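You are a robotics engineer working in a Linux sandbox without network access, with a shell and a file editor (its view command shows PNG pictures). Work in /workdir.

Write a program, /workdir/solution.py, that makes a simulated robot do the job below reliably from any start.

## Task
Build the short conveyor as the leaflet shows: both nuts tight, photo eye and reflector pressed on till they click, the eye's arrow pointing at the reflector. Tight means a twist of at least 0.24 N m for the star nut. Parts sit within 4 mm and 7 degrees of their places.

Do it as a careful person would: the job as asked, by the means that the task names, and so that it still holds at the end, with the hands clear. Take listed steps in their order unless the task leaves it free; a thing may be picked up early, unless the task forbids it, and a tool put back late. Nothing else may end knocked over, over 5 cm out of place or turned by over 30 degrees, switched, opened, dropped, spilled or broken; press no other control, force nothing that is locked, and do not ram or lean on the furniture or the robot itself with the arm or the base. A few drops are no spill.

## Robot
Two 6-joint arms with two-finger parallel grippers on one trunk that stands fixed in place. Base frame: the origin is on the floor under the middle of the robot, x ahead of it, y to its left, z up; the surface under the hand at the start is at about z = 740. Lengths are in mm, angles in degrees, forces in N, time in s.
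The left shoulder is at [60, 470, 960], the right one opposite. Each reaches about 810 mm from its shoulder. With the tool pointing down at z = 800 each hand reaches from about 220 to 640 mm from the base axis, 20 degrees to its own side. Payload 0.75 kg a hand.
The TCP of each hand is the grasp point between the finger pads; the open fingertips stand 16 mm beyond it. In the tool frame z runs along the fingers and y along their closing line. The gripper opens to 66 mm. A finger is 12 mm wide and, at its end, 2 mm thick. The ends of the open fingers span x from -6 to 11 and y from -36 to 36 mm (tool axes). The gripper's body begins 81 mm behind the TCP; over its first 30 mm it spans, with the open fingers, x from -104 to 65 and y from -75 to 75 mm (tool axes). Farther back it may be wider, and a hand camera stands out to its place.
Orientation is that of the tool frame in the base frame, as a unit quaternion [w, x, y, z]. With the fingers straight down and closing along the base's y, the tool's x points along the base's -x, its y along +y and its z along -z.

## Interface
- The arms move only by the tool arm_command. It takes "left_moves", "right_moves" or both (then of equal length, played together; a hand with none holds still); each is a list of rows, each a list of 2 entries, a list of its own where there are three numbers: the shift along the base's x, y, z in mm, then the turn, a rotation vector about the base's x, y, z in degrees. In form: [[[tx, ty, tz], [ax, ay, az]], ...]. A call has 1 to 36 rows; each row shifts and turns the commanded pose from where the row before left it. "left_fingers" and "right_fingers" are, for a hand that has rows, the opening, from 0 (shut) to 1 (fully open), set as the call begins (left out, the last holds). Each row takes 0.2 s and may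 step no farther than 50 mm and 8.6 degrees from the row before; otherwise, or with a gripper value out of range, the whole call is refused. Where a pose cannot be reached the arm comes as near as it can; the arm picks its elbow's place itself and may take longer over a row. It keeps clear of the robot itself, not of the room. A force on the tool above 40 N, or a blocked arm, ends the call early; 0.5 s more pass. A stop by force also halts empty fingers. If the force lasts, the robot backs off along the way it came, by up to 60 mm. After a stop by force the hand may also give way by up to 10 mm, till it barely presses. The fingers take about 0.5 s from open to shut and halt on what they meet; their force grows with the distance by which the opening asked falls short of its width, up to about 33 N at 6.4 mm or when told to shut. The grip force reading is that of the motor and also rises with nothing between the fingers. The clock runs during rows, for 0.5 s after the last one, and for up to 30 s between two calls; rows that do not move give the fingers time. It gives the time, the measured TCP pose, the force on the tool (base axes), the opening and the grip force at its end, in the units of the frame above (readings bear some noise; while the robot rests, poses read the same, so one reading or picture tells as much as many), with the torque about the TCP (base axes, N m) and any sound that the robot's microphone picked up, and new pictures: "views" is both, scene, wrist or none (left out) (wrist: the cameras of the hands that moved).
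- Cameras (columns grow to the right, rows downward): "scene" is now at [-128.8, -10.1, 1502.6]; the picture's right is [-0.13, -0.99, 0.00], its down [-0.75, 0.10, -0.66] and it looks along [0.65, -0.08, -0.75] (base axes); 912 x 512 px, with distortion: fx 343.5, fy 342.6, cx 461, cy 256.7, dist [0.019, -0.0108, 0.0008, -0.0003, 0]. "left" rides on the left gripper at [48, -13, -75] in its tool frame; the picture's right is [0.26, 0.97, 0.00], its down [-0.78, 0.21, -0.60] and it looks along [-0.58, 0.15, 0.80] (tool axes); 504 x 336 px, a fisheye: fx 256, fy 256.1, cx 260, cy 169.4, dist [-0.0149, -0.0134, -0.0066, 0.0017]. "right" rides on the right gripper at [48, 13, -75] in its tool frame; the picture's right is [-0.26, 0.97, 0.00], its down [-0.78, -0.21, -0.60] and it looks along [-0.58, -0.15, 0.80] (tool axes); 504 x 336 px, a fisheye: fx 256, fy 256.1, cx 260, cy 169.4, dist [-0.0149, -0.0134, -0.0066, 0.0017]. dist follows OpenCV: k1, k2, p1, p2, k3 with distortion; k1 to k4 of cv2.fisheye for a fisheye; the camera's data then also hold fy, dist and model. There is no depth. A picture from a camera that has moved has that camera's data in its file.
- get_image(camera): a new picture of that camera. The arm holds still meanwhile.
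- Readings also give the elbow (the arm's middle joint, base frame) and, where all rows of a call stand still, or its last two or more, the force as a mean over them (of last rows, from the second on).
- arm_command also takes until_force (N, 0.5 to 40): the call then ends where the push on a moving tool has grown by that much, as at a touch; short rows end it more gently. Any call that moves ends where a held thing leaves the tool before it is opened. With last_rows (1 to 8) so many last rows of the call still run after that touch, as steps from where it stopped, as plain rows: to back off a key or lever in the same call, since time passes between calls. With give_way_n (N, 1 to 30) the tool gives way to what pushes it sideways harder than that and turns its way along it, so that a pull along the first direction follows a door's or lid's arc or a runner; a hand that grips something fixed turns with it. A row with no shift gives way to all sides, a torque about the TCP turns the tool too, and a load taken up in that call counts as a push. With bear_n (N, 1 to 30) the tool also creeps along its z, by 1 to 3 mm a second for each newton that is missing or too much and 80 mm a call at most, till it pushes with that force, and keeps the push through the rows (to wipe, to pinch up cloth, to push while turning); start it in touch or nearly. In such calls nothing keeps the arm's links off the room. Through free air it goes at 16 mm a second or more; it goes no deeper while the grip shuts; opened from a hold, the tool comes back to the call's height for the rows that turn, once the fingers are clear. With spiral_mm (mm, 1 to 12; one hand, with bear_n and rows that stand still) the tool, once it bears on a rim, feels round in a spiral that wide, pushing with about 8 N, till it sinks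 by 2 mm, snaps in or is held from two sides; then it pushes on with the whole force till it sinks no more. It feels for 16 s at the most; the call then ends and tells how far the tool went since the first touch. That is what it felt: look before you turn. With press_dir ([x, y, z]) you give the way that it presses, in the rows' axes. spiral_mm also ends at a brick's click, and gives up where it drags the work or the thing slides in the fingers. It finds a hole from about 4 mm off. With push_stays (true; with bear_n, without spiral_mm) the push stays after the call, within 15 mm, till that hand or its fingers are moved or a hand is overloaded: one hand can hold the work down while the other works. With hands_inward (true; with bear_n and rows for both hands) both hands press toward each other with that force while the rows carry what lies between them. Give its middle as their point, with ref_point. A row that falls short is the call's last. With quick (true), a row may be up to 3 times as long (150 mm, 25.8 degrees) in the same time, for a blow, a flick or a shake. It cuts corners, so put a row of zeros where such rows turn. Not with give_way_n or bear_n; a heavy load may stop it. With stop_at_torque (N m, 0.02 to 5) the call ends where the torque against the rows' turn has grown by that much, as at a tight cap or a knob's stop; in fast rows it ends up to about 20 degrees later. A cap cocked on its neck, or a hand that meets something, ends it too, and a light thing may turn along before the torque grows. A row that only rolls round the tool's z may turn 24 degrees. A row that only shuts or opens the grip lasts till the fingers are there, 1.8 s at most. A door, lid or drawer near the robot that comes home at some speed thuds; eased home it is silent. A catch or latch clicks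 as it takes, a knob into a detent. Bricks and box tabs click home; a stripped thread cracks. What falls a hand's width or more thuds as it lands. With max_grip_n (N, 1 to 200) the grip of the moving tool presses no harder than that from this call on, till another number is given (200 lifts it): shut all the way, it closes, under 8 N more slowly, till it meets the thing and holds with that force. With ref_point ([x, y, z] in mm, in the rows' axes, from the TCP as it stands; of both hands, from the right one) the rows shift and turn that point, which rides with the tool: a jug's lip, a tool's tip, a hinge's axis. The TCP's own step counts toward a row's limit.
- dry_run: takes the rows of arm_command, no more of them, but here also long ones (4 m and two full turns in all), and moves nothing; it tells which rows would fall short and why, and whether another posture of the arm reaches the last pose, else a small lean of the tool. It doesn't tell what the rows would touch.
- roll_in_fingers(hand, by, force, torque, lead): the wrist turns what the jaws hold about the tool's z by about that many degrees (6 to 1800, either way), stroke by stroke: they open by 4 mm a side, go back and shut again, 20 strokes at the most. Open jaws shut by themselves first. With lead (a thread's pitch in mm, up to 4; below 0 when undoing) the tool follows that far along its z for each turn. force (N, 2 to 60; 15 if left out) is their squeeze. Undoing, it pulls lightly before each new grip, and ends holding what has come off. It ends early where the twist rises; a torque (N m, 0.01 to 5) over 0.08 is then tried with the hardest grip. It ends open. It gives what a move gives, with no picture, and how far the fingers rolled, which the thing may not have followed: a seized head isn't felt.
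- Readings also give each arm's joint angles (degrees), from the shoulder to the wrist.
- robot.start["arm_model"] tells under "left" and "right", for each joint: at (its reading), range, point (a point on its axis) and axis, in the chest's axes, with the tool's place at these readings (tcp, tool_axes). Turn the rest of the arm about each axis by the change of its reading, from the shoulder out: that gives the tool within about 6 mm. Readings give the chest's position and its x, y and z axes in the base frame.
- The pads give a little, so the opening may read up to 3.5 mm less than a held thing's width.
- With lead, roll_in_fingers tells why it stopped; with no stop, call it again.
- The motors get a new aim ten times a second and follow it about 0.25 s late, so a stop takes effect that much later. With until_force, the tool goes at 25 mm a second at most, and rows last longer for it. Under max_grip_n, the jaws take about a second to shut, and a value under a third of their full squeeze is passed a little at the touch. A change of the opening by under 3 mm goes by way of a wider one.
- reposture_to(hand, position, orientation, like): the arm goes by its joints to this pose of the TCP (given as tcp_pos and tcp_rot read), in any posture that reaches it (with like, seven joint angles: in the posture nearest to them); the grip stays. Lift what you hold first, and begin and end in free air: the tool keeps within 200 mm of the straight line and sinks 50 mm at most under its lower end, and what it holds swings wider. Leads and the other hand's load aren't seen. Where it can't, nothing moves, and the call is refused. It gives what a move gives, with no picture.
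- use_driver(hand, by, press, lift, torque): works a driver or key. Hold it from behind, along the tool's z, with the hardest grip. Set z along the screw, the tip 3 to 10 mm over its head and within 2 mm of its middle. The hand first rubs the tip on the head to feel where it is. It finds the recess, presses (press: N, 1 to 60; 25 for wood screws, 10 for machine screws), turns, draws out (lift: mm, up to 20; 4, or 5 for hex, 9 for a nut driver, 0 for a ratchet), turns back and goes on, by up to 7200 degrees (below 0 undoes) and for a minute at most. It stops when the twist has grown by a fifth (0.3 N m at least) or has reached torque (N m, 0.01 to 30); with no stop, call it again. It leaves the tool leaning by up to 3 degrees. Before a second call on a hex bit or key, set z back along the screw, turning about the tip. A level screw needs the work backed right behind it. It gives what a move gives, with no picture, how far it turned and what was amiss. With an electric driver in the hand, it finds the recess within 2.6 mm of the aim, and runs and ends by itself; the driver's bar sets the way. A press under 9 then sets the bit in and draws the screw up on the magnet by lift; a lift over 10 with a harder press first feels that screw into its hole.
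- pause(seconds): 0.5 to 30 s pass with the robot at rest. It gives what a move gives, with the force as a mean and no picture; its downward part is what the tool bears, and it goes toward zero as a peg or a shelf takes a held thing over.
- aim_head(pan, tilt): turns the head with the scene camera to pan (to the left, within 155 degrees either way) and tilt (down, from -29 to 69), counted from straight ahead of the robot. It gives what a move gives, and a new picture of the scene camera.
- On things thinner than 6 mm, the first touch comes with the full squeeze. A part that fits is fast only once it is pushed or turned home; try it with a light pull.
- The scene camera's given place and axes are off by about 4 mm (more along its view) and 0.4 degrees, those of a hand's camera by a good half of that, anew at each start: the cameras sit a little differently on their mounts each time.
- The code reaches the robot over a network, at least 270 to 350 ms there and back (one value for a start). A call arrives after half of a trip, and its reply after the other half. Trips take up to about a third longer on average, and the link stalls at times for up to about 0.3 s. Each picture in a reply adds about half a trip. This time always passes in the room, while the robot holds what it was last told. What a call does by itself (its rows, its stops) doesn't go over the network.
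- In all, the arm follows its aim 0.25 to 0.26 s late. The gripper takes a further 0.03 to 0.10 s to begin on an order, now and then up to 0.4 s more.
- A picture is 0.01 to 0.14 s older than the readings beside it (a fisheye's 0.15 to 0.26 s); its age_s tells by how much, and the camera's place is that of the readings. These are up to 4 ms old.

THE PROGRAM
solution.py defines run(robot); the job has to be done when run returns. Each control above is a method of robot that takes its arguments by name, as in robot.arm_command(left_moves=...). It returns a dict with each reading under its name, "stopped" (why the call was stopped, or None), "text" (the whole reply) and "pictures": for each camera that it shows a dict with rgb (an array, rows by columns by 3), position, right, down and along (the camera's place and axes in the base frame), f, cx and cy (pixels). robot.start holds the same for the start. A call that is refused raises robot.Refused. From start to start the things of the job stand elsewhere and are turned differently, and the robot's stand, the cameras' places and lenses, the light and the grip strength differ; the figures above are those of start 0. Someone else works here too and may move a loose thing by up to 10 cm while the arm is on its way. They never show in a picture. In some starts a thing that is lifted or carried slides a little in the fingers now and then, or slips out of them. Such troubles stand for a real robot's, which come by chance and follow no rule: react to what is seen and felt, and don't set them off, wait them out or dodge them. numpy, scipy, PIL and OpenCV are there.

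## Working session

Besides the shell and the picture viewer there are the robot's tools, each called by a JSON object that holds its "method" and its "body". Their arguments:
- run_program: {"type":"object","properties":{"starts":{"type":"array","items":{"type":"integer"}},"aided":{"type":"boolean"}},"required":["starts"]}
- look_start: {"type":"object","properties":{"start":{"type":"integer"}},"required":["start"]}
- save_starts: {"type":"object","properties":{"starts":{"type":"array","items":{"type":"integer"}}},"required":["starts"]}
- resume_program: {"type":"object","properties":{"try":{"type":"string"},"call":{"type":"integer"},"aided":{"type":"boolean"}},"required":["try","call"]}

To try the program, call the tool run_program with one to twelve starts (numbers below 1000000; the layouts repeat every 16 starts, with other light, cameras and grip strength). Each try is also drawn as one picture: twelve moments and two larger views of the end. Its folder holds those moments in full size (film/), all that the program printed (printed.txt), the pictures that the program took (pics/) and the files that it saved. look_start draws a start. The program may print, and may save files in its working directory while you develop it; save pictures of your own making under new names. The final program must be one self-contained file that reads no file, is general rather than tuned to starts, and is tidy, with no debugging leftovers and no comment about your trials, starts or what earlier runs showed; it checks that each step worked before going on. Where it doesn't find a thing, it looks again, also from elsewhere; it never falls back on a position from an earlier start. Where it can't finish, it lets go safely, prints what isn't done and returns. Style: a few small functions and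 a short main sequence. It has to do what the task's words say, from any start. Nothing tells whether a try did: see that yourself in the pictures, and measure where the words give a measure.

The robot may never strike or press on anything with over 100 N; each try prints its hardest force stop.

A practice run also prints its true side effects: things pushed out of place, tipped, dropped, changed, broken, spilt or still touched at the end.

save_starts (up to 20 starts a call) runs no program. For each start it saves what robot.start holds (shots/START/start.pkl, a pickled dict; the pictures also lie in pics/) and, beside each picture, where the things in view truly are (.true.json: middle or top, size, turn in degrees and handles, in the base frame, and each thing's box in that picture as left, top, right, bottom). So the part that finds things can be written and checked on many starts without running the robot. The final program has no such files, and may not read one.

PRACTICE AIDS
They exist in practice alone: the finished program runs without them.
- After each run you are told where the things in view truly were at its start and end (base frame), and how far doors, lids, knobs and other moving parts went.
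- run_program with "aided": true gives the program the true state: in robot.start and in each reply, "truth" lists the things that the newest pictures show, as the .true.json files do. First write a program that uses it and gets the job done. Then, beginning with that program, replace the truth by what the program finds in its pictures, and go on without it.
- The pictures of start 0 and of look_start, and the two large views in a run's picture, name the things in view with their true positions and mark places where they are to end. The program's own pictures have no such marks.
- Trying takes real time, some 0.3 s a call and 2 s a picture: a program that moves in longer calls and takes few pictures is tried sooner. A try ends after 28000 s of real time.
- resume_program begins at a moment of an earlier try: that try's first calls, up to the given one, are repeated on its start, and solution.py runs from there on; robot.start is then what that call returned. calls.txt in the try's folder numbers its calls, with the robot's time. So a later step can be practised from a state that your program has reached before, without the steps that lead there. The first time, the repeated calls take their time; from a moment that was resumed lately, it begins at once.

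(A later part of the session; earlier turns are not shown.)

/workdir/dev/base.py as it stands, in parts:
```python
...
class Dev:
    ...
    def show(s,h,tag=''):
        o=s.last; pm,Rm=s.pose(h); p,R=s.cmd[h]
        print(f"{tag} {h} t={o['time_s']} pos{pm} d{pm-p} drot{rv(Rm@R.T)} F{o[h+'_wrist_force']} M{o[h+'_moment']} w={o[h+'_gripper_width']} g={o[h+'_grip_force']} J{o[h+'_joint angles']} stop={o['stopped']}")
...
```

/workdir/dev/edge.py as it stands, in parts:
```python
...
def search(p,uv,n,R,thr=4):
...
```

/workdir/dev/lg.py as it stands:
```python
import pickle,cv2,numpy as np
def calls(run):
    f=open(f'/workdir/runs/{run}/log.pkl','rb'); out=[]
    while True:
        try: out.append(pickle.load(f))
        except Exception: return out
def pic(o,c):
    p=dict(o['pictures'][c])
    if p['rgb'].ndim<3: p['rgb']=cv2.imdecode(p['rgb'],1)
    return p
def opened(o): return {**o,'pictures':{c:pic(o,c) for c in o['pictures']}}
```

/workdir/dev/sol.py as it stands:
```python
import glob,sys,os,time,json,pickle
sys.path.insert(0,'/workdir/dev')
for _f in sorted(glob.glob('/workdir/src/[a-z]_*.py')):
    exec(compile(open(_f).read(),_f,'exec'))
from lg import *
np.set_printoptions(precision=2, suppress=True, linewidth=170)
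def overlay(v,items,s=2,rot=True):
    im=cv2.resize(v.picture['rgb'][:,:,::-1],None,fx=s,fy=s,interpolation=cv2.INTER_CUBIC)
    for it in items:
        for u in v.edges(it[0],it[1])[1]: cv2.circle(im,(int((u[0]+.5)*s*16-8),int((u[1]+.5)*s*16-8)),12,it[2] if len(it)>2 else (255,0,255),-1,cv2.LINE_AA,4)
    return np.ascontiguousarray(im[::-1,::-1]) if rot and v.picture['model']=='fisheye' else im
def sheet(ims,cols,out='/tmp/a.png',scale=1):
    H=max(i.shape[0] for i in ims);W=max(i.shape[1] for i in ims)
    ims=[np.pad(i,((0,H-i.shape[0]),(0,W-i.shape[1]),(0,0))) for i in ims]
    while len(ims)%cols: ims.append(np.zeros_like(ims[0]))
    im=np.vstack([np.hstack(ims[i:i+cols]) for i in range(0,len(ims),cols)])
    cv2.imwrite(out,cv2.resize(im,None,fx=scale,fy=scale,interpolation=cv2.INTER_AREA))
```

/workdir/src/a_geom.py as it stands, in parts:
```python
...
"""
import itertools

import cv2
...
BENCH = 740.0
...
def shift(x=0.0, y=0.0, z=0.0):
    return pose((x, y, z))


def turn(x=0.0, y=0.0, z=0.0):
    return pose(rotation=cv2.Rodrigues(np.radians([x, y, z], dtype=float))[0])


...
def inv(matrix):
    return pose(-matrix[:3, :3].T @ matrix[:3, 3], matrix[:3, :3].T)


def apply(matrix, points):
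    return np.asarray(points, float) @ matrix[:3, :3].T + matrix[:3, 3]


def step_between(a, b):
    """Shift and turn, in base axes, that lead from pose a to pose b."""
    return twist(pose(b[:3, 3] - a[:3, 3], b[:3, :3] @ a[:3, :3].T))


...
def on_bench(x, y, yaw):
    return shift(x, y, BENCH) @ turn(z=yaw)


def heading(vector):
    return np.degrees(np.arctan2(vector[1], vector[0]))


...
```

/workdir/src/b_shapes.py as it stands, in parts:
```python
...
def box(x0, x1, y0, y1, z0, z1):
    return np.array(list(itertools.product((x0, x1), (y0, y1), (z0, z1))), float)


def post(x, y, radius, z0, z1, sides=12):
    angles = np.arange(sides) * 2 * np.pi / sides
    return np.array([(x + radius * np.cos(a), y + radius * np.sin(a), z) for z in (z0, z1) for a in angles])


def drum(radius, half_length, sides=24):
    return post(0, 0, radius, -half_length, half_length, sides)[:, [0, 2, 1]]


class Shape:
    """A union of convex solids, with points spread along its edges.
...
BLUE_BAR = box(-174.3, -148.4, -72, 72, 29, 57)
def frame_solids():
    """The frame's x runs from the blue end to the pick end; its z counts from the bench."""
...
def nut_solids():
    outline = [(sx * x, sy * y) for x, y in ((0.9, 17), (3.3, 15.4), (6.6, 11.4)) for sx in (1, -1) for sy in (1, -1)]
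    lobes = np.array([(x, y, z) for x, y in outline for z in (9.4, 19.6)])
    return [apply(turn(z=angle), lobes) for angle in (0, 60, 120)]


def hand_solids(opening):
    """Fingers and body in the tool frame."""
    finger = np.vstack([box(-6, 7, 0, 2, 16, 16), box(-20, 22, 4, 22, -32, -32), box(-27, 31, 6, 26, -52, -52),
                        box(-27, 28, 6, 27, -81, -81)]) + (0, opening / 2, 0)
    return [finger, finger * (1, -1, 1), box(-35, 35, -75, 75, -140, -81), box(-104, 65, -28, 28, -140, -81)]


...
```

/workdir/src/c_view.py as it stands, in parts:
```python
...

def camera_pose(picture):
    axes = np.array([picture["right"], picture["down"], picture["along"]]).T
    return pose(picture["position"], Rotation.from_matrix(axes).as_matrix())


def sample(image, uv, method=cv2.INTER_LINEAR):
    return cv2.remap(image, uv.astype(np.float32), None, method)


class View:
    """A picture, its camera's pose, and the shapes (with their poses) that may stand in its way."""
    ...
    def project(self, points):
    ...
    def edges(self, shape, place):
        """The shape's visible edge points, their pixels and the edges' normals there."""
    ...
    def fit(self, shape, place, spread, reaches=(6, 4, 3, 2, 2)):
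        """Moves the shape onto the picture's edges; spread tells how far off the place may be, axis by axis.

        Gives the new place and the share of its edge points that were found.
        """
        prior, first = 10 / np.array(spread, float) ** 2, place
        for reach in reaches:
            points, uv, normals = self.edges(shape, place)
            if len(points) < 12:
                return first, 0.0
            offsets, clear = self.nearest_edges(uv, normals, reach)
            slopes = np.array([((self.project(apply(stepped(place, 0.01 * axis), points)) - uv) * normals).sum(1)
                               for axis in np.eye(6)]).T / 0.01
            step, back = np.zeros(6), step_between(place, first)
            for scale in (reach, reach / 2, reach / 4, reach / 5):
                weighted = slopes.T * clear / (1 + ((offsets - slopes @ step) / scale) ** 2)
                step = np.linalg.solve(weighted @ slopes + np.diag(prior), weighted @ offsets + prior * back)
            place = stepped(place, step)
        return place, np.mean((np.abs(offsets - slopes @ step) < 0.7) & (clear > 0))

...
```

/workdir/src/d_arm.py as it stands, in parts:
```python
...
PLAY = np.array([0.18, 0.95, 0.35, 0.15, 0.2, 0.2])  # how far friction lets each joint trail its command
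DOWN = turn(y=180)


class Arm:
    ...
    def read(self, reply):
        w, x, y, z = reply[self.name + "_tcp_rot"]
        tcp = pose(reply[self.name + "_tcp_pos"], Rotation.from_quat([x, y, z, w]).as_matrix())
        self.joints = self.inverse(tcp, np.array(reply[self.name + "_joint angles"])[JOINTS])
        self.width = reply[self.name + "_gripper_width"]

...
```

```bash
cd /workdir; python3 - <<'E'
s=open('src/b_shapes.py').read()
a=s.index("def hand_solids"); 
s=s[:a]+'''def fingers(opening, *sections):
    """Both fingers in the tool frame, from the tip back through the sections."""
    finger = np.vstack([box(-0.2, 9.8, 0, 2, 16, 16), *sections]) + (0, opening / 2, 0)
    return [finger, finger * (1, -1, 1)]


def fingertips(opening):
    section = [(-14.9, 4, -25), (21.6, 4, -25), (-17, 19.8, -25), (17.6, 19.8, -25)]
    return Shape(fingers(opening, section), crease=-2, lowest=-22)


@functools.cache
def hand(opening):
    sections = box(-6, 6, 0, 2, 16, 16), box(-19, 24, 4, 23, -32, -32), box(-27, 31, 6, 26, -81, -52)
    body = [box(-35, 35, -75, 75, -140, -81), box(-104, 65, -28, 28, -140, -81)]
    return Shape(fingers(opening, *sections) + body, step=6)


# ---------------------------------------------------------------- the kinds of parts

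DOWN = turn(y=180)  # the tool pointing down, its camera looking along x
LEANS = (0, 10, -10, 20, -20, 30, -30, 42, -42, 55, -55)
HALF_TURNS = [turn(), turn(z=180)]


def grips(height, width, yaw=0, leans=LEANS):
    """Tool poses in a part's frame with the middle of the pads at this height, and the width that they hold."""
    return [(shift(z=height) @ turn(z=yaw) @ turn(y=-lean) @ DOWN @ shift(z=-9), width) for lean in leans]


@dataclasses.dataclass(eq=False)
class Kind:
    name: str
    paint: str  # the colour by which it is found
    shape: Shape
    patch: list  # the solids that have this colour
    grips: list = ()
    alike: list = tuple(HALF_TURNS)  # turns that leave it as it was
    tumbles: list = ()  # turns that lay it on another side

    def rests(self):
        turns = [turn(), *self.tumbles]
        return [shift(z=-apply(t, self.shape.corners)[:, 2].min()) @ t for t in turns]


STOP_SOLIDS = [np.vstack([box(-10, 10, -70.7, 70.7, 2.7, 57.3), box(-7.3, 7.3, -68, 68, 0, 60)]),
               box(-3.9, 3.9, -85, 85, 0, 24)]
ROLLER_SOLIDS = [np.vstack([drum(24, 68), drum(22, 70.5)]), drum(5, 85, 12)]
BAR_SOLIDS = [box(-175, 175, -10, 10, 0, 26)] + [post(x, 0, r, 25, 26.1) for x, r in ((-76, 3.7), (0, 4.7), (76, 3.7))]
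ARROW = np.array([(x, y, z) for x, y in ((-6, 5), (6, 5), (0, -6.5)) for z in (37, 38.1)])
EYE_SOLIDS = [box(-14, 14, -10, 10, 0, 38), ARROW]
REFLECTOR_SOLIDS = [box(-16.8, 16.8, -3.8, 3.8, 15, 43.8), box(-14, 14, -10, 10, 0, 14)]
ROLLS = [half @ turn(y=angle) for half in HALF_TURNS for angle in (0, 10, -10, 19, -19, 30, -30, 42, -42)]

FRAME = Kind("frame", "blue", Shape(frame_solids(), step=4, lowest=3), [BLUE_BAR], alike=[turn()])
STOP = Kind("end stop", "yellow", Shape(STOP_SOLIDS, crease=0.5), STOP_SOLIDS, grips(36, 20, 90),
            tumbles=[turn(y=90)])
ROLLER = Kind("roller", "grey", Shape(ROLLER_SOLIDS, step=3, crease=0.5), ROLLER_SOLIDS[:1], grips(0, 48, 90), ROLLS)
BAR = Kind("guide bar", "white", Shape(BAR_SOLIDS, step=3), BAR_SOLIDS[:1], grips(14, 20), tumbles=[turn(x=90)])
NUT = Kind("star nut", "red", Shape(nut_solids(), crease=-2), nut_solids(), grips(15, 30, 90),
           [turn(z=angle) for angle in range(0, 360, 60)])
EYE = Kind("photo eye", "teal", Shape(EYE_SOLIDS), EYE_SOLIDS[:1],
           grips(25, 20) + grips(25, 20, 180) + grips(25, 28, 90) + grips(25, 28, 270), [turn()],
           [turn(x=90), turn(y=90)])
REFLECTOR = Kind("reflector", "orange", Shape(REFLECTOR_SOLIDS), REFLECTOR_SOLIDS[:1],
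                 grips(30, 8) + grips(30, 34, 90), tumbles=[turn(x=90), turn(y=90)])
KIT = {FRAME: 1, STOP: 1, BAR: 2, ROLLER: 4, NUT: 2, EYE: 1, REFLECTOR: 1}


'''
open('src/b_shapes.py','w').write(s)
s=open('src/a_geom.py').read()
s=s.replace("import itertools\n","import dataclasses\nimport functools\nimport itertools\n")
open('src/a_geom.py','w').write(s)
s=open('src/d_arm.py').read().replace("DOWN = turn(y=180)\n","")
open('src/d_arm.py','w').write(s)
s=open('src/c_view.py').read()
s=s.replace('''def camera_pose(''','''PAINTS = {  # ranges of hue, saturation and value, once the picture is scaled to the bench's green
    "green": ((75, 155), (0.11, 0.36), (0.1, 0.7)),
    "blue": ((195, 235), (0.33, 1), (0.1, 9)),
    "teal": ((156, 192), (0.33, 1), (0.08, 9)),
    "yellow": ((37, 62), (0.5, 1), (0.15, 9)),
    "orange": ((14, 35), (0.62, 1), (0.2, 9)),
    "red": ((-15, 14), (0.4, 1), (0.12, 9)),
    "white": ((-60, 88), (0, 0.24), (0.3, 9)),
    "grey": ((-60, 300), (0, 0.125), (0, 9)),
}


def camera_pose(''')
s=s.rstrip()+'''

    @functools.cached_property
    def hsv(self):
        pixels = cv2.blur(self.rgb, (5, 5)).reshape(-1, 3)
        greenness = pixels[:, 1] / (pixels[:, [0, 2]].max(1) + 25)
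        bench = np.median(pixels[greenness >= np.percentile(greenness, 90)], axis=0)
        hsv = cv2.cvtColor(self.rgb / bench * np.float32([0.415, 0.5, 0.405]), cv2.COLOR_RGB2HSV)
        hsv[..., 0] = (hsv[..., 0] + 60) % 360 - 60
        return hsv

    def painted(self, paint):
        low, high = np.array(PAINTS[paint]).T
        mask = ((self.hsv >= low) & (self.hsv <= high)).all(2)
        if paint == "grey":
            mask |= self.hsv[..., 2] < 0.2
        if paint == "white":
            mask |= (self.hsv[..., 2] > 0.72) & (self.hsv[..., 1] < 0.24)
        return mask.astype(np.float32)

    def covered(self, things):
        """A mask of the pixels that the shapes, with their poses, cover."""
        mask = np.zeros(self.rgb.shape[:2], np.uint8)
        for shape, place in things:
            for solid in shape.solids:
                points = np.vstack([solid, *((np.roll(solid, k, 0) + solid) / 2 for k in (1, 2, 4))])
                points = apply(place, points)
                points = points[(points - self.camera[:3, 3]) @ self.camera[:3, 2] > 0]
                if len(points) > 2:
                    cv2.fillConvexPoly(mask, cv2.convexHull(self.project(points).round().astype(np.int32)), 1)
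        return mask

    @functools.cached_property
    def open(self):
        """A mask of the pixels in which the bench and what is sought on it may show."""
        mask = 1 - cv2.dilate(self.covered(self.blockers), np.ones((3, 3)))
        if self.picture["model"] == "fisheye":
            mask &= cv2.circle(mask * 0, (int(self.picture["cx"]), int(self.picture["cy"])), 255, 1, -1)
        return mask.astype(np.float32)

    def match(self, kind, centre, radius, rests, yaws):
        """For each rest, the (score, place) near the centre at which the kind's patch covers its colour best."""
        eye, size = self.camera[:3, 3], np.linalg.norm(np.vstack(kind.patch)[:, :2], axis=1).max()
        level = BENCH + apply(rests[0], np.vstack(kind.patch))[:, 2].mean()
        cell = max(0.7 * np.linalg.norm(eye - (*centre, level)) / self.picture["f"], size / 70)
        half, span = int((size + 55) / cell), int(radius / cell)
        steps = np.arange(-half - span, half + span + 1) * cell
        uv = self.project(np.stack(np.broadcast_arrays(centre[0] + steps, centre[1] + steps[:, None], level), -1))
        seen, colour = sample(self.open, uv), sample(self.painted(kind.paint) * self.open, uv)
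        if colour.sum() * cell ** 2 < 100:
            return []
        found = []
        for rest in rests:
            trials = []
            for yaw in yaws:
                inside = np.zeros((2 * half + 1,) * 2, np.float32)
                for solid in kind.patch:
                    rays = apply(on_bench(*centre, yaw) @ rest, solid) - eye
                    flat = (eye[:2] + rays[:, :2] * (level - eye[2]) / rays[:, 2:] - centre) / cell + half
                    cv2.fillConvexPoly(inside, cv2.convexHull(np.int32(flat * 16)), 1, shift=4)
                ring = cv2.dilate(inside, np.ones((9, 9))) - inside
                hit, area, spill = (cv2.matchTemplate(image, template, cv2.TM_CCORR)
                                    for image, template in ((colour, inside), (seen, inside), (colour, ring)))
                _, score, _, at = cv2.minMaxLoc(hit / (0.85 * area + spill + 0.15 * inside.sum()))
                trials.append((score, on_bench(*(centre + (np.array(at) - span) * cell), yaw) @ rest))
            found.append(max(trials, key=first))
        return found

    def find(self, kind, centre, radius, rests=None):
        """The (score, place) of the part of this kind that lies within the radius of the centre."""
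        rests, best = rests or kind.rests(), (0.0, None)
        step = 20 if kind.shape.radius < 60 else 9
        for rest, (score, place) in zip(rests, self.match(kind, centre, radius, rests, range(0, 360, step))):
            yaw = heading((place @ inv(rest))[:3, 0]) + np.linspace(-0.6, 0.6, 7) * step
            score, place = max(self.match(kind, place[:2, 3], 12, [rest], yaw), key=first, default=(0, place))
            best = max(best, (score - 0.06 * (rest is not rests[0]), place), key=first)
        return best


'''
s=s.replace("first = 10 / np.array(spread, float) ** 2, place","start = 10 / np.array(spread, float) ** 2, place").replace("return first, 0.0","return start, 0.0").replace("step_between(place, first)","step_between(place, start)")
open('src/c_view.py','w').write(s)
s=open('src/a_geom.py').read()
s=s.rstrip()+'''


def first(pair):
    return pair[0]


'''
open('src/a_geom.py','w').write(s)
s=open('src/d_arm.py').read().replace("first","begin")
open('src/d_arm.py','w').write(s)
E
cat > src/e_bench.py <<'E'
# ---------------------------------------------------------------- the bench

CELL = 4.0
GRID = np.stack(np.meshgrid(np.arange(120, 1100, CELL), np.arange(-900, 900, CELL), [BENCH], indexing="ij"), -1)[:, :, 0]


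def signed_distance(mask):
    """How far each cell of a map lies outside the mask; inside it, below zero."""
    mask = mask.astype(np.uint8)
    return CELL * (cv2.distanceTransform(1 - mask, cv2.DIST_L2, 5) - cv2.distanceTransform(mask, cv2.DIST_L2, 5))


def cells(points):
    index = ((points[..., :2] - GRID[0, 0, :2]) / CELL).round().astype(int).clip(0, np.array(GRID.shape[:2]) - 1)
    return index[..., 0], index[..., 1]


def filled(mask):
    return cv2.fillConvexPoly(np.zeros(mask.shape, np.uint8), cv2.convexHull(cv2.findNonZero(np.uint8(mask))), 1)


def blobs(mask, smallest):
    """The connected pieces of a mask with at least so many pixels, the largest first."""
    _, labels, stats, _ = cv2.connectedComponentsWithStats(np.uint8(mask))
    return [labels == k + 1 for k in np.argsort(-stats[1:, 4]) if stats[k + 1, 4] >= smallest]


def bench_top(view):
    """The pixels of the scene picture that show the bench and what lies on it, less the leaflet."""
    green = cv2.morphologyEx(view.painted("green"), cv2.MORPH_OPEN, np.ones((3, 3)))
    top = filled(np.any(blobs(green, 0.25 * blobs(green, 1)[0].sum()), axis=0))
    paper = view.painted("white") * (view.hsv[..., 2] > 0.6)
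    for sheet in blobs(cv2.morphologyEx(paper, cv2.MORPH_CLOSE, np.ones((3, 3))), 1500):
        if (filled(sheet) & (1 - top)).sum() > 1000:
            top &= 1 - cv2.dilate(filled(sheet), np.ones((3, 3)))
    return top


def search_bench(view, kind):
    """The best (score, place) of a kind anywhere on the bench."""
    colour = sample(view.painted(kind.paint) * view.open, view.project(GRID))
    tiles = [(colour[i:i + 60, j:j + 60].sum(), GRID[i, j, :2] + 30 * CELL)
             for i in range(20, 200, 60) for j in range(15, 420, 60)]
    step = 30 if kind.shape.radius < 60 else 10
    yaws = range(0, 360 if kind is FRAME else 180, step)
    rough = [found for amount, centre in tiles if amount > 3
             for found in view.match(kind, centre, 190 if kind is FRAME else 130, kind.rests()[:1], yaws)]
    return max((view.find(kind, place[:2, 3], 30) for _, place in sorted(rough, key=first)[-2:]),
               key=first, default=(0.0, None))


def find_frame(view):
    """The frame's place, from its blue end and its edges."""
    _, place = search_bench(view, FRAME)
    if place is None:
        return None
    end = BLUE_BAR.mean(0)
    fits = [view.fit(FRAME.shape, place @ shift(*end) @ half @ shift(*-end), (9, 9, 2, 0.3, 0.3, 4), (4, 4, 3, 2, 2))
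            for half in HALF_TURNS]
    return max(fits, key=lambda fit: fit[1])[0]


def find_parts(view, wanted):
    """Places for so many parts of each kind; what is found is left out of the further search."""
    found = []
    for kind, count in wanted.items():
        for _ in range(count):
            score, place = search_bench(view, kind)
            if score < 0.3:
                break
            view.open = view.open * (1 - view.covered([(kind.shape, place)]))
            found.append((kind, place, score))
    return found


E
cat > dev/t13.py <<'E'
from sol import *
ims=[]
NM={'frame':'conveyor frame'}
for s in map(int,sys.argv[1:]):
    L=calls(f'008_start{s}'); o=[c[4] for c in L if c[1]=='scene'][0]; p=pic(o,'scene'); v=View(p,camera_pose(p)); t0=time.time()
    top=bench_top(v); v.open=v.open*top; F=find_frame(v); v.open=v.open*(1-cv2.dilate(v.covered([(FRAME.shape,F)]),np.ones((3,3))))
    found=[(FRAME,F,1)]+find_parts(v,{k:n for k,n in KIT.items() if k is not FRAME}); out=[]
    for k,P,sc in found:
        t=min((t for t in o['truth'] if k.name in t['name'] and 'cradle' not in t['name']),key=lambda t:np.linalg.norm(t['centre'][:2]-P[:2,3]))
        m=360 if k is FRAME else 60 if k is NUT else 180
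        d=P[:2,3]-t['centre'][:2]; out.append(f"{k.name.split()[-1][:3]} {sc:.2f} {d[0]:.0f},{d[1]:.0f},{(heading(P[:3,0])-t['yaw']+m/2)%m-m/2:.0f}{'' if P[2,2]>.9 else ' TIP'}")
    print(s,len(found),round(time.time()-t0),'|'.join(out))
    im=overlay(v,[(k.shape,P) for k,P,_ in found],1.5); im[cv2.resize(top,im.shape[1::-1])==0]//=2; ims.append(im[200:620,230:1130])
sheet(ims[:4],2)
E
cd dev; OMP_NUM_THREADS=1 python3 t13.py 6 8 2 14 0 1 & OMP_NUM_THREADS=1 python3 - <<'E'
import sys; sys.argv=['x']+'3 4 5 7 9 13'.split(); sys.path.insert(0,'/workdir/dev')
exec(open('/workdir/dev/t13.py').read().replace('sheet(ims[:4],2)',''))
E
wait
```

```text
6 12 34 fra 1.00 -4,-1,-0|sto 0.91 -5,1,-1|bar 0.74 -2,-1,0|bar 0.65 9,0,-1|rol 0.87 -2,-2,-1|rol 0.77 -3,-2,-1|rol 0.74 -7,-3,-1|rol 0.74 15,-1,4|nut 0.76 1,-3,5|nut 0.77 2,-1,12|eye 0.74 -5,1,1|ref 0.76 -6,2,-6
8 12 29 fra 1.00 -4,3,0|sto 0.93 -5,6,2|bar 0.87 -3,5,-0|bar 0.89 -3,-0,0|rol 0.83 -3,1,-2|rol 0.76 11,5,0|rol 0.74 -5,0,-2|rol 0.72 13,4,0|nut 0.82 3,3,-2|nut 0.65 276,-313,13|eye 0.77 -1,5,2|ref 0.80 -5,8,9
2 12 30 fra 1.00 2,2,0|sto 0.93 1,4,-1|bar 0.93 4,2,-0|bar 0.92 4,3,1|rol 0.81 7,1,-1|rol 0.82 21,5,0|rol 0.77 14,5,8|rol 0.74 4,-1,-1|nut 0.80 9,1,-1|nut 0.79 8,-0,-4|eye 0.66 3,5,16|ref 0.72 -3,7,-9
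14 12 34 fra 1.00 3,-5,-1|sto 0.91 8,-8,-1|bar 0.89 5,-4,0|bar 0.91 3,-3,-1|rol 0.84 20,-0,-0|rol 0.82 9,-2,-2|rol 0.87 23,2,-0|rol 0.74 7,-2,-2|nut 0.82 9,-8,3|nut 0.82 10,-9,-1|eye 0.62 3,-5,0|ref 0.79 -0,-4,-20
0 12 31 fra 1.00 -1,2,-0|sto 0.91 -2,5,0|bar 0.89 3,1,-1|bar 0.88 1,1,0|rol 0.82 2,-1,-1|rol 0.76 17,1,-2|rol 0.71 -4,0,-1|rol 0.69 20,2,1|nut 0.78 6,-0,29|nut 0.75 7,-1,-11|eye 0.75 1,4,14|ref 0.75 -0,5,11
1 12 36 fra 1.00 -8,12,-0|sto 0.93 -12,17,-0|bar 0.83 -7,11,-0|bar 0.86 -6,11,-0|rol 0.80 1,13,-4|rol 0.83 -8,10,-0|rol 0.79 8,14,-0|rol 0.71 -13,9,-2|nut 0.80 -1,13,9|nut 0.79 -2,13,5|eye 0.72 -4,15,10|ref 0.77 -7,16,11
3 12 31 fra 1.00 11,-2,-1|sto 0.91 17,-7,-1|bar 0.87 10,-1,1|bar 0.91 14,-3,1|rol 0.83 33,6,4|rol 0.83 16,0,0|rol 0.76 26,2,8|rol 0.75 14,2,0|nut 0.78 19,-8,-16|nut 0.78 17,-7,0|eye 0.78 14,-4,4|ref 0.78 10,-4,-13
4 12 33 fra 1.00 -1,3,-0|sto 0.92 -4,7,1|bar 0.87 -1,2,-0|bar 0.55 2,1,2|rol 0.84 11,8,-0|rol 0.82 3,2,-0|rol 0.75 18,7,2|rol 0.72 -1,0,-4|nut 0.81 2,3,4|nut 0.81 3,3,-7|eye 0.81 -4,6,-10|ref 0.75 -5,8,-9
5 12 29 fra 1.00 2,4,0|sto 0.93 2,3,-0|bar 0.81 4,4,-0|bar 0.69 5,4,-1|rol 0.91 3,5,-1|rol 0.71 3,7,1|rol 0.70 2,4,-1|rol 0.66 5,5,-3|nut 0.81 9,1,11|nut 0.77 8,2,-3|eye 0.78 3,4,-16|ref 0.73 1,6,-13
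7 12 34 fra 1.00 -3,0,-0|sto 0.91 -7,0,-1|bar 0.86 -3,1,-1|bar 0.82 -1,3,-1|rol 0.83 3,2,-1|rol 0.83 -7,-4,-6|rol 0.81 -9,-5,1|rol 0.77 22,4,1|nut 0.81 2,-3,-3|nut 0.82 3,-2,-5|eye 0.63 -4,2,-9|ref 0.63 -8,4,-5
9 12 32 fra 1.00 -5,4,-0|sto 0.94 -5,4,1|bar 0.91 -4,3,0|bar 0.89 -3,3,1|rol 0.78 11,11,3|rol 0.80 -2,6,-1|rol 0.85 11,11,1|rol 0.75 -5,5,-2|nut 0.81 2,-0,-1|nut 0.80 2,-1,-2|eye 0.62 -4,3,0|ref 0.80 -5,4,-4
13 12 36 fra 1.00 -3,7,0|sto 0.94 -3,3,0|bar 0.85 -2,8,0|bar 0.73 -1,8,1|rol 0.83 1,14,-1|rol 0.81 19,15,1|rol 0.75 15,15,-3|rol 0.74 1,14,-1|nut 0.80 7,0,1|nut 0.80 8,3,14|eye 0.62 -3,5,-12|ref 0.67 -2,4,-10
```

```bash
cd /workdir && ls . src dev runs | head -120 && cat src/a_geom.py src/b_shapes.py
```

```text
.:
dev
pics
runs
shots
solution.py
src
start0

dev:
__pycache__
base.py
cam.py
ds.py
edge.py
lay.py
lg.py
mont.py
rec.py
shapes.py
sol.py
t1.py
t10.py
t11.py
t12.py
t13.py
t2.py
t3.py
t4.py
t5.py
t6.py
t7.py
t8.py
t9.py
x_collect.py
x_drag.py

runs:
002_start14
003_start0
004_start0
006_start0
006_start1
007_start0
007_start16
007_start32
007_start4
008_start0
008_start1
008_start13
008_start14
008_start2
008_start3
008_start4
008_start5
008_start6
008_start7
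008_start8
008_start9
009_start12
009_start7

src:
a_geom.py
b_shapes.py
c_view.py
d_arm.py
e_bench.py
"""Builds the short conveyor of the leaflet with two arms.

The scene camera finds the parts; the hand cameras fit edge models to them for grasping and fitting.
Lengths are in mm and angles in degrees; a pose is a 4 x 4 matrix in the base frame.
"""
import dataclasses
import functools
import itertools

import cv2
import numpy as np
from scipy.optimize import least_squares
from scipy.spatial import ConvexHull
from scipy.spatial.transform import Rotation

BENCH = 740.0


# ---------------------------------------------------------------- poses

def pose(position=(0, 0, 0), rotation=np.eye(3)):
    matrix = np.eye(4)
    matrix[:3, :3], matrix[:3, 3] = rotation, position
    return matrix


def shift(x=0.0, y=0.0, z=0.0):
    return pose((x, y, z))


def turn(x=0.0, y=0.0, z=0.0):
    return pose(rotation=cv2.Rodrigues(np.radians([x, y, z], dtype=float))[0])


def from_twist(six):
    return shift(*six[:3]) @ turn(*six[3:])


def twist(matrix):
    return np.r_[matrix[:3, 3], Rotation.from_matrix(matrix[:3, :3]).as_rotvec(degrees=True)]


def inv(matrix):
    return pose(-matrix[:3, :3].T @ matrix[:3, 3], matrix[:3, :3].T)


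def apply(matrix, points):
    return np.asarray(points, float) @ matrix[:3, :3].T + matrix[:3, 3]


def step_between(a, b):
    """Shift and turn, in base axes, that lead from pose a to pose b."""
    return twist(pose(b[:3, 3] - a[:3, 3], b[:3, :3] @ a[:3, :3].T))


def stepped(a, six):
    return pose(a[:3, 3] + six[:3], (turn(*six[3:]) @ a)[:3, :3])


def on_bench(x, y, yaw):
    return shift(x, y, BENCH) @ turn(z=yaw)


def heading(vector):
    return np.degrees(np.arctan2(vector[1], vector[0]))


def wrap(angle):
    return (angle + 180) % 360 - 180


def unit(vectors):
    return vectors / (np.linalg.norm(vectors, axis=-1, keepdims=True) + 1e-9)


def first(pair):
    return pair[0]


# ---------------------------------------------------------------- shapes

def box(x0, x1, y0, y1, z0, z1):
    return np.array(list(itertools.product((x0, x1), (y0, y1), (z0, z1))), float)


def post(x, y, radius, z0, z1, sides=12):
    angles = np.arange(sides) * 2 * np.pi / sides
    return np.array([(x + radius * np.cos(a), y + radius * np.sin(a), z) for z in (z0, z1) for a in angles])


def drum(radius, half_length, sides=24):
    return post(0, 0, radius, -half_length, half_length, sides)[:, [0, 2, 1]]


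class Shape:
    """A union of convex solids, with points spread along its edges.

    Edges whose faces meet at a cosine over `crease` count only where they form the outline.
    """

    def __init__(self, solids, step=2.0, crease=0.8, lowest=-1e9):
        self.solids, self.planes, rows = solids, [], []
        for corners in solids:
            hull = ConvexHull(corners)
            self.planes.append(np.unique(hull.equations.round(5), axis=0))
            for face, neighbours in enumerate(hull.neighbors):
                for k, other in enumerate(neighbours):
                    a, b = corners[np.delete(hull.simplices[face], k)]
                    normals = hull.equations[[face, other], :3]
                    if face < other and normals[0] @ normals[1] < 0.9999:
                        count = max(1, round(np.linalg.norm(b - a) / step))
                        rows += [(a + (b - a) * (n + 0.5) / count, unit(b - a), *normals) for n in range(count)]
        points, along, first, second = np.array(rows).transpose(1, 0, 2)
        out, one, two = (self.distance(points + 0.2 * (a * first + b * second)) < 0
                         for a, b in ((1, 1), (1, -1), (-1, 1)))
        keep = (out == (one ^ two)) & ~(out & one & two) & (points[:, 2] > lowest)
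        self.points, self.along, self.first, self.second = points[keep], along[keep], first[keep], second[keep]
        self.sharp = (self.first * self.second).sum(1) < crease
        self.corners = np.vstack(solids)
        self.radius = np.linalg.norm(self.corners, axis=1).max()

    def distance(self, points):
        return np.min([(points @ planes[:, :3].T + planes[:, 3]).max(1) for planes in self.planes], axis=0)

    def hides(self, eye, points, margin=-0.05):
        length = np.linalg.norm(points - eye, axis=1)
        rays, hidden = (points - eye) / length[:, None], np.zeros(len(points), bool)
        for planes in self.planes:
            slope = rays @ planes[:, :3].T + 1e-12
            reach = (margin - planes[:, :3] @ eye - planes[:, 3]) / slope
            enter, leave = np.where(slope < 0, reach, 0).max(1), np.where(slope > 0, reach, 1e9).min(1)
            hidden |= (enter < leave) & (enter < length - 0.6)
        return hidden


SLOTS, STOP_SLOT, RAIL, POST = (-114, -38, 38, 114), 156.2, 82, (114, 108)
BLUE_BAR = box(-174.3, -148.4, -72, 72, 29, 57)


def frame_solids():
    """The frame's x runs from the blue end to the pick end; its z counts from the bench."""
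    side, x = [box(-175, 175, 86.6, 92, 0, 50)], -175
    for middle, half, floor in [(slot, 5.7, 34) for slot in SLOTS] + [(STOP_SLOT, 4.9, 24)]:
        side += [box(x, middle - half, 72, 92, 0, 50), box(middle - half, middle + half, 72, 92, 0, floor)]
        x = middle + half
    side += [box(x, 175, 72, 92, 0, 50), box(105, 123, 100, 116, 29, 66), box(108.5, 119.5, 105.4, 110.6, 66, 76),
             post(0, RAIL, 3.8, 50, 84, 8), post(-76, RAIL, 3, 50, 60, 8), post(76, RAIL, 3, 50, 60, 8)]
    across = [BLUE_BAR, box(120, 160, -72, 72, 2, 11), box(-169, -132, -72, 72, 2, 12)]
    return side + [solid * (1, -1, 1) for solid in side] + across


def nut_solids():
    outline = [(sx * x, sy * y) for x, y in ((0.9, 17), (3.3, 15.4), (6.6, 11.4)) for sx in (1, -1) for sy in (1, -1)]
    lobes = np.array([(x, y, z) for x, y in outline for z in (9.4, 19.6)])
    return [apply(turn(z=angle), lobes) for angle in (0, 60, 120)]


def fingers(opening, *sections):
    """Both fingers in the tool frame, from the tip back through the sections."""
    finger = np.vstack([box(-0.2, 9.8, 0, 2, 16, 16), *sections]) + (0, opening / 2, 0)
    return [finger, finger * (1, -1, 1)]


def fingertips(opening):
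    section = [(-14.9, 4, -25), (21.6, 4, -25), (-17, 19.8, -25), (17.6, 19.8, -25)]
    return Shape(fingers(opening, section), crease=-2, lowest=-22)


@functools.cache
def hand(opening):
    sections = box(-6, 6, 0, 2, 16, 16), box(-19, 24, 4, 23, -32, -32), box(-27, 31, 6, 26, -81, -52)
    body = [box(-35, 35, -75, 75, -140, -81), box(-104, 65, -28, 28, -140, -81)]
    return Shape(fingers(opening, *sections) + body, step=6)


# ---------------------------------------------------------------- the kinds of parts

DOWN = turn(y=180)  # the tool pointing down, its camera looking along x
LEANS = (0, 10, -10, 20, -20, 30, -30, 42, -42, 55, -55)
HALF_TURNS = [turn(), turn(z=180)]


def grips(height, width, yaw=0, leans=LEANS):
    """Tool poses in a part's frame with the middle of the pads at this height, and the width that they hold."""
    return [(shift(z=height) @ turn(z=yaw) @ turn(y=-lean) @ DOWN @ shift(z=-9), width) for lean in leans]


@dataclasses.dataclass(eq=False)
class Kind:
    name: str
    paint: str  # the colour by which it is found
    shape: Shape
    patch: list  # the solids that have this colour
    grips: list = ()
    alike: list = tuple(HALF_TURNS)  # turns that leave it as it was
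    tumbles: list = ()  # turns that lay it on another side

    def rests(self):
        turns = [turn(), *self.tumbles]
        return [shift(z=-apply(t, self.shape.corners)[:, 2].min()) @ t for t in turns]


STOP_SOLIDS = [np.vstack([box(-10, 10, -70.7, 70.7, 2.7, 57.3), box(-7.3, 7.3, -68, 68, 0, 60)]),
               box(-3.9, 3.9, -85, 85, 0, 24)]
ROLLER_SOLIDS = [np.vstack([drum(24, 68), drum(22, 70.5)]), drum(5, 85, 12)]
BAR_SOLIDS = [box(-175, 175, -10, 10, 0, 26)] + [post(x, 0, r, 25, 26.1) for x, r in ((-76, 3.7), (0, 4.7), (76, 3.7))]
ARROW = np.array([(x, y, z) for x, y in ((-6, 5), (6, 5), (0, -6.5)) for z in (37, 38.1)])
EYE_SOLIDS = [box(-14, 14, -10, 10, 0, 38), ARROW]
REFLECTOR_SOLIDS = [box(-16.8, 16.8, -3.8, 3.8, 15, 43.8), box(-14, 14, -10, 10, 0, 14)]
ROLLS = [half @ turn(y=angle) for half in HALF_TURNS for angle in (0, 10, -10, 19, -19, 30, -30, 42, -42)]

FRAME = Kind("frame", "blue", Shape(frame_solids(), step=4, lowest=3), [BLUE_BAR], alike=[turn()])
STOP = Kind("end stop", "yellow", Shape(STOP_SOLIDS, crease=0.5), STOP_SOLIDS, grips(36, 20, 90),
            tumbles=[turn(y=90)])
ROLLER = Kind("roller", "grey", Shape(ROLLER_SOLIDS, step=3, crease=0.5), ROLLER_SOLIDS[:1], grips(0, 48, 90), ROLLS)
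BAR = Kind("guide bar", "white", Shape(BAR_SOLIDS, step=3), BAR_SOLIDS[:1], grips(14, 20), tumbles=[turn(x=90)])
NUT = Kind("star nut", "red", Shape(nut_solids(), crease=-2), nut_solids(), grips(15, 30, 90),
           [turn(z=angle) for angle in range(0, 360, 60)])
EYE = Kind("photo eye", "teal", Shape(EYE_SOLIDS), EYE_SOLIDS[:1],
           grips(25, 20) + grips(25, 20, 180) + grips(25, 28, 90) + grips(25, 28, 270), [turn()],
           [turn(x=90), turn(y=90)])
REFLECTOR = Kind("reflector", "orange", Shape(REFLECTOR_SOLIDS), REFLECTOR_SOLIDS[:1],
                 grips(30, 8) + grips(30, 34, 90), tumbles=[turn(x=90), turn(y=90)])
KIT = {FRAME: 1, STOP: 1, BAR: 2, ROLLER: 4, NUT: 2, EYE: 1, REFLECTOR: 1}
```

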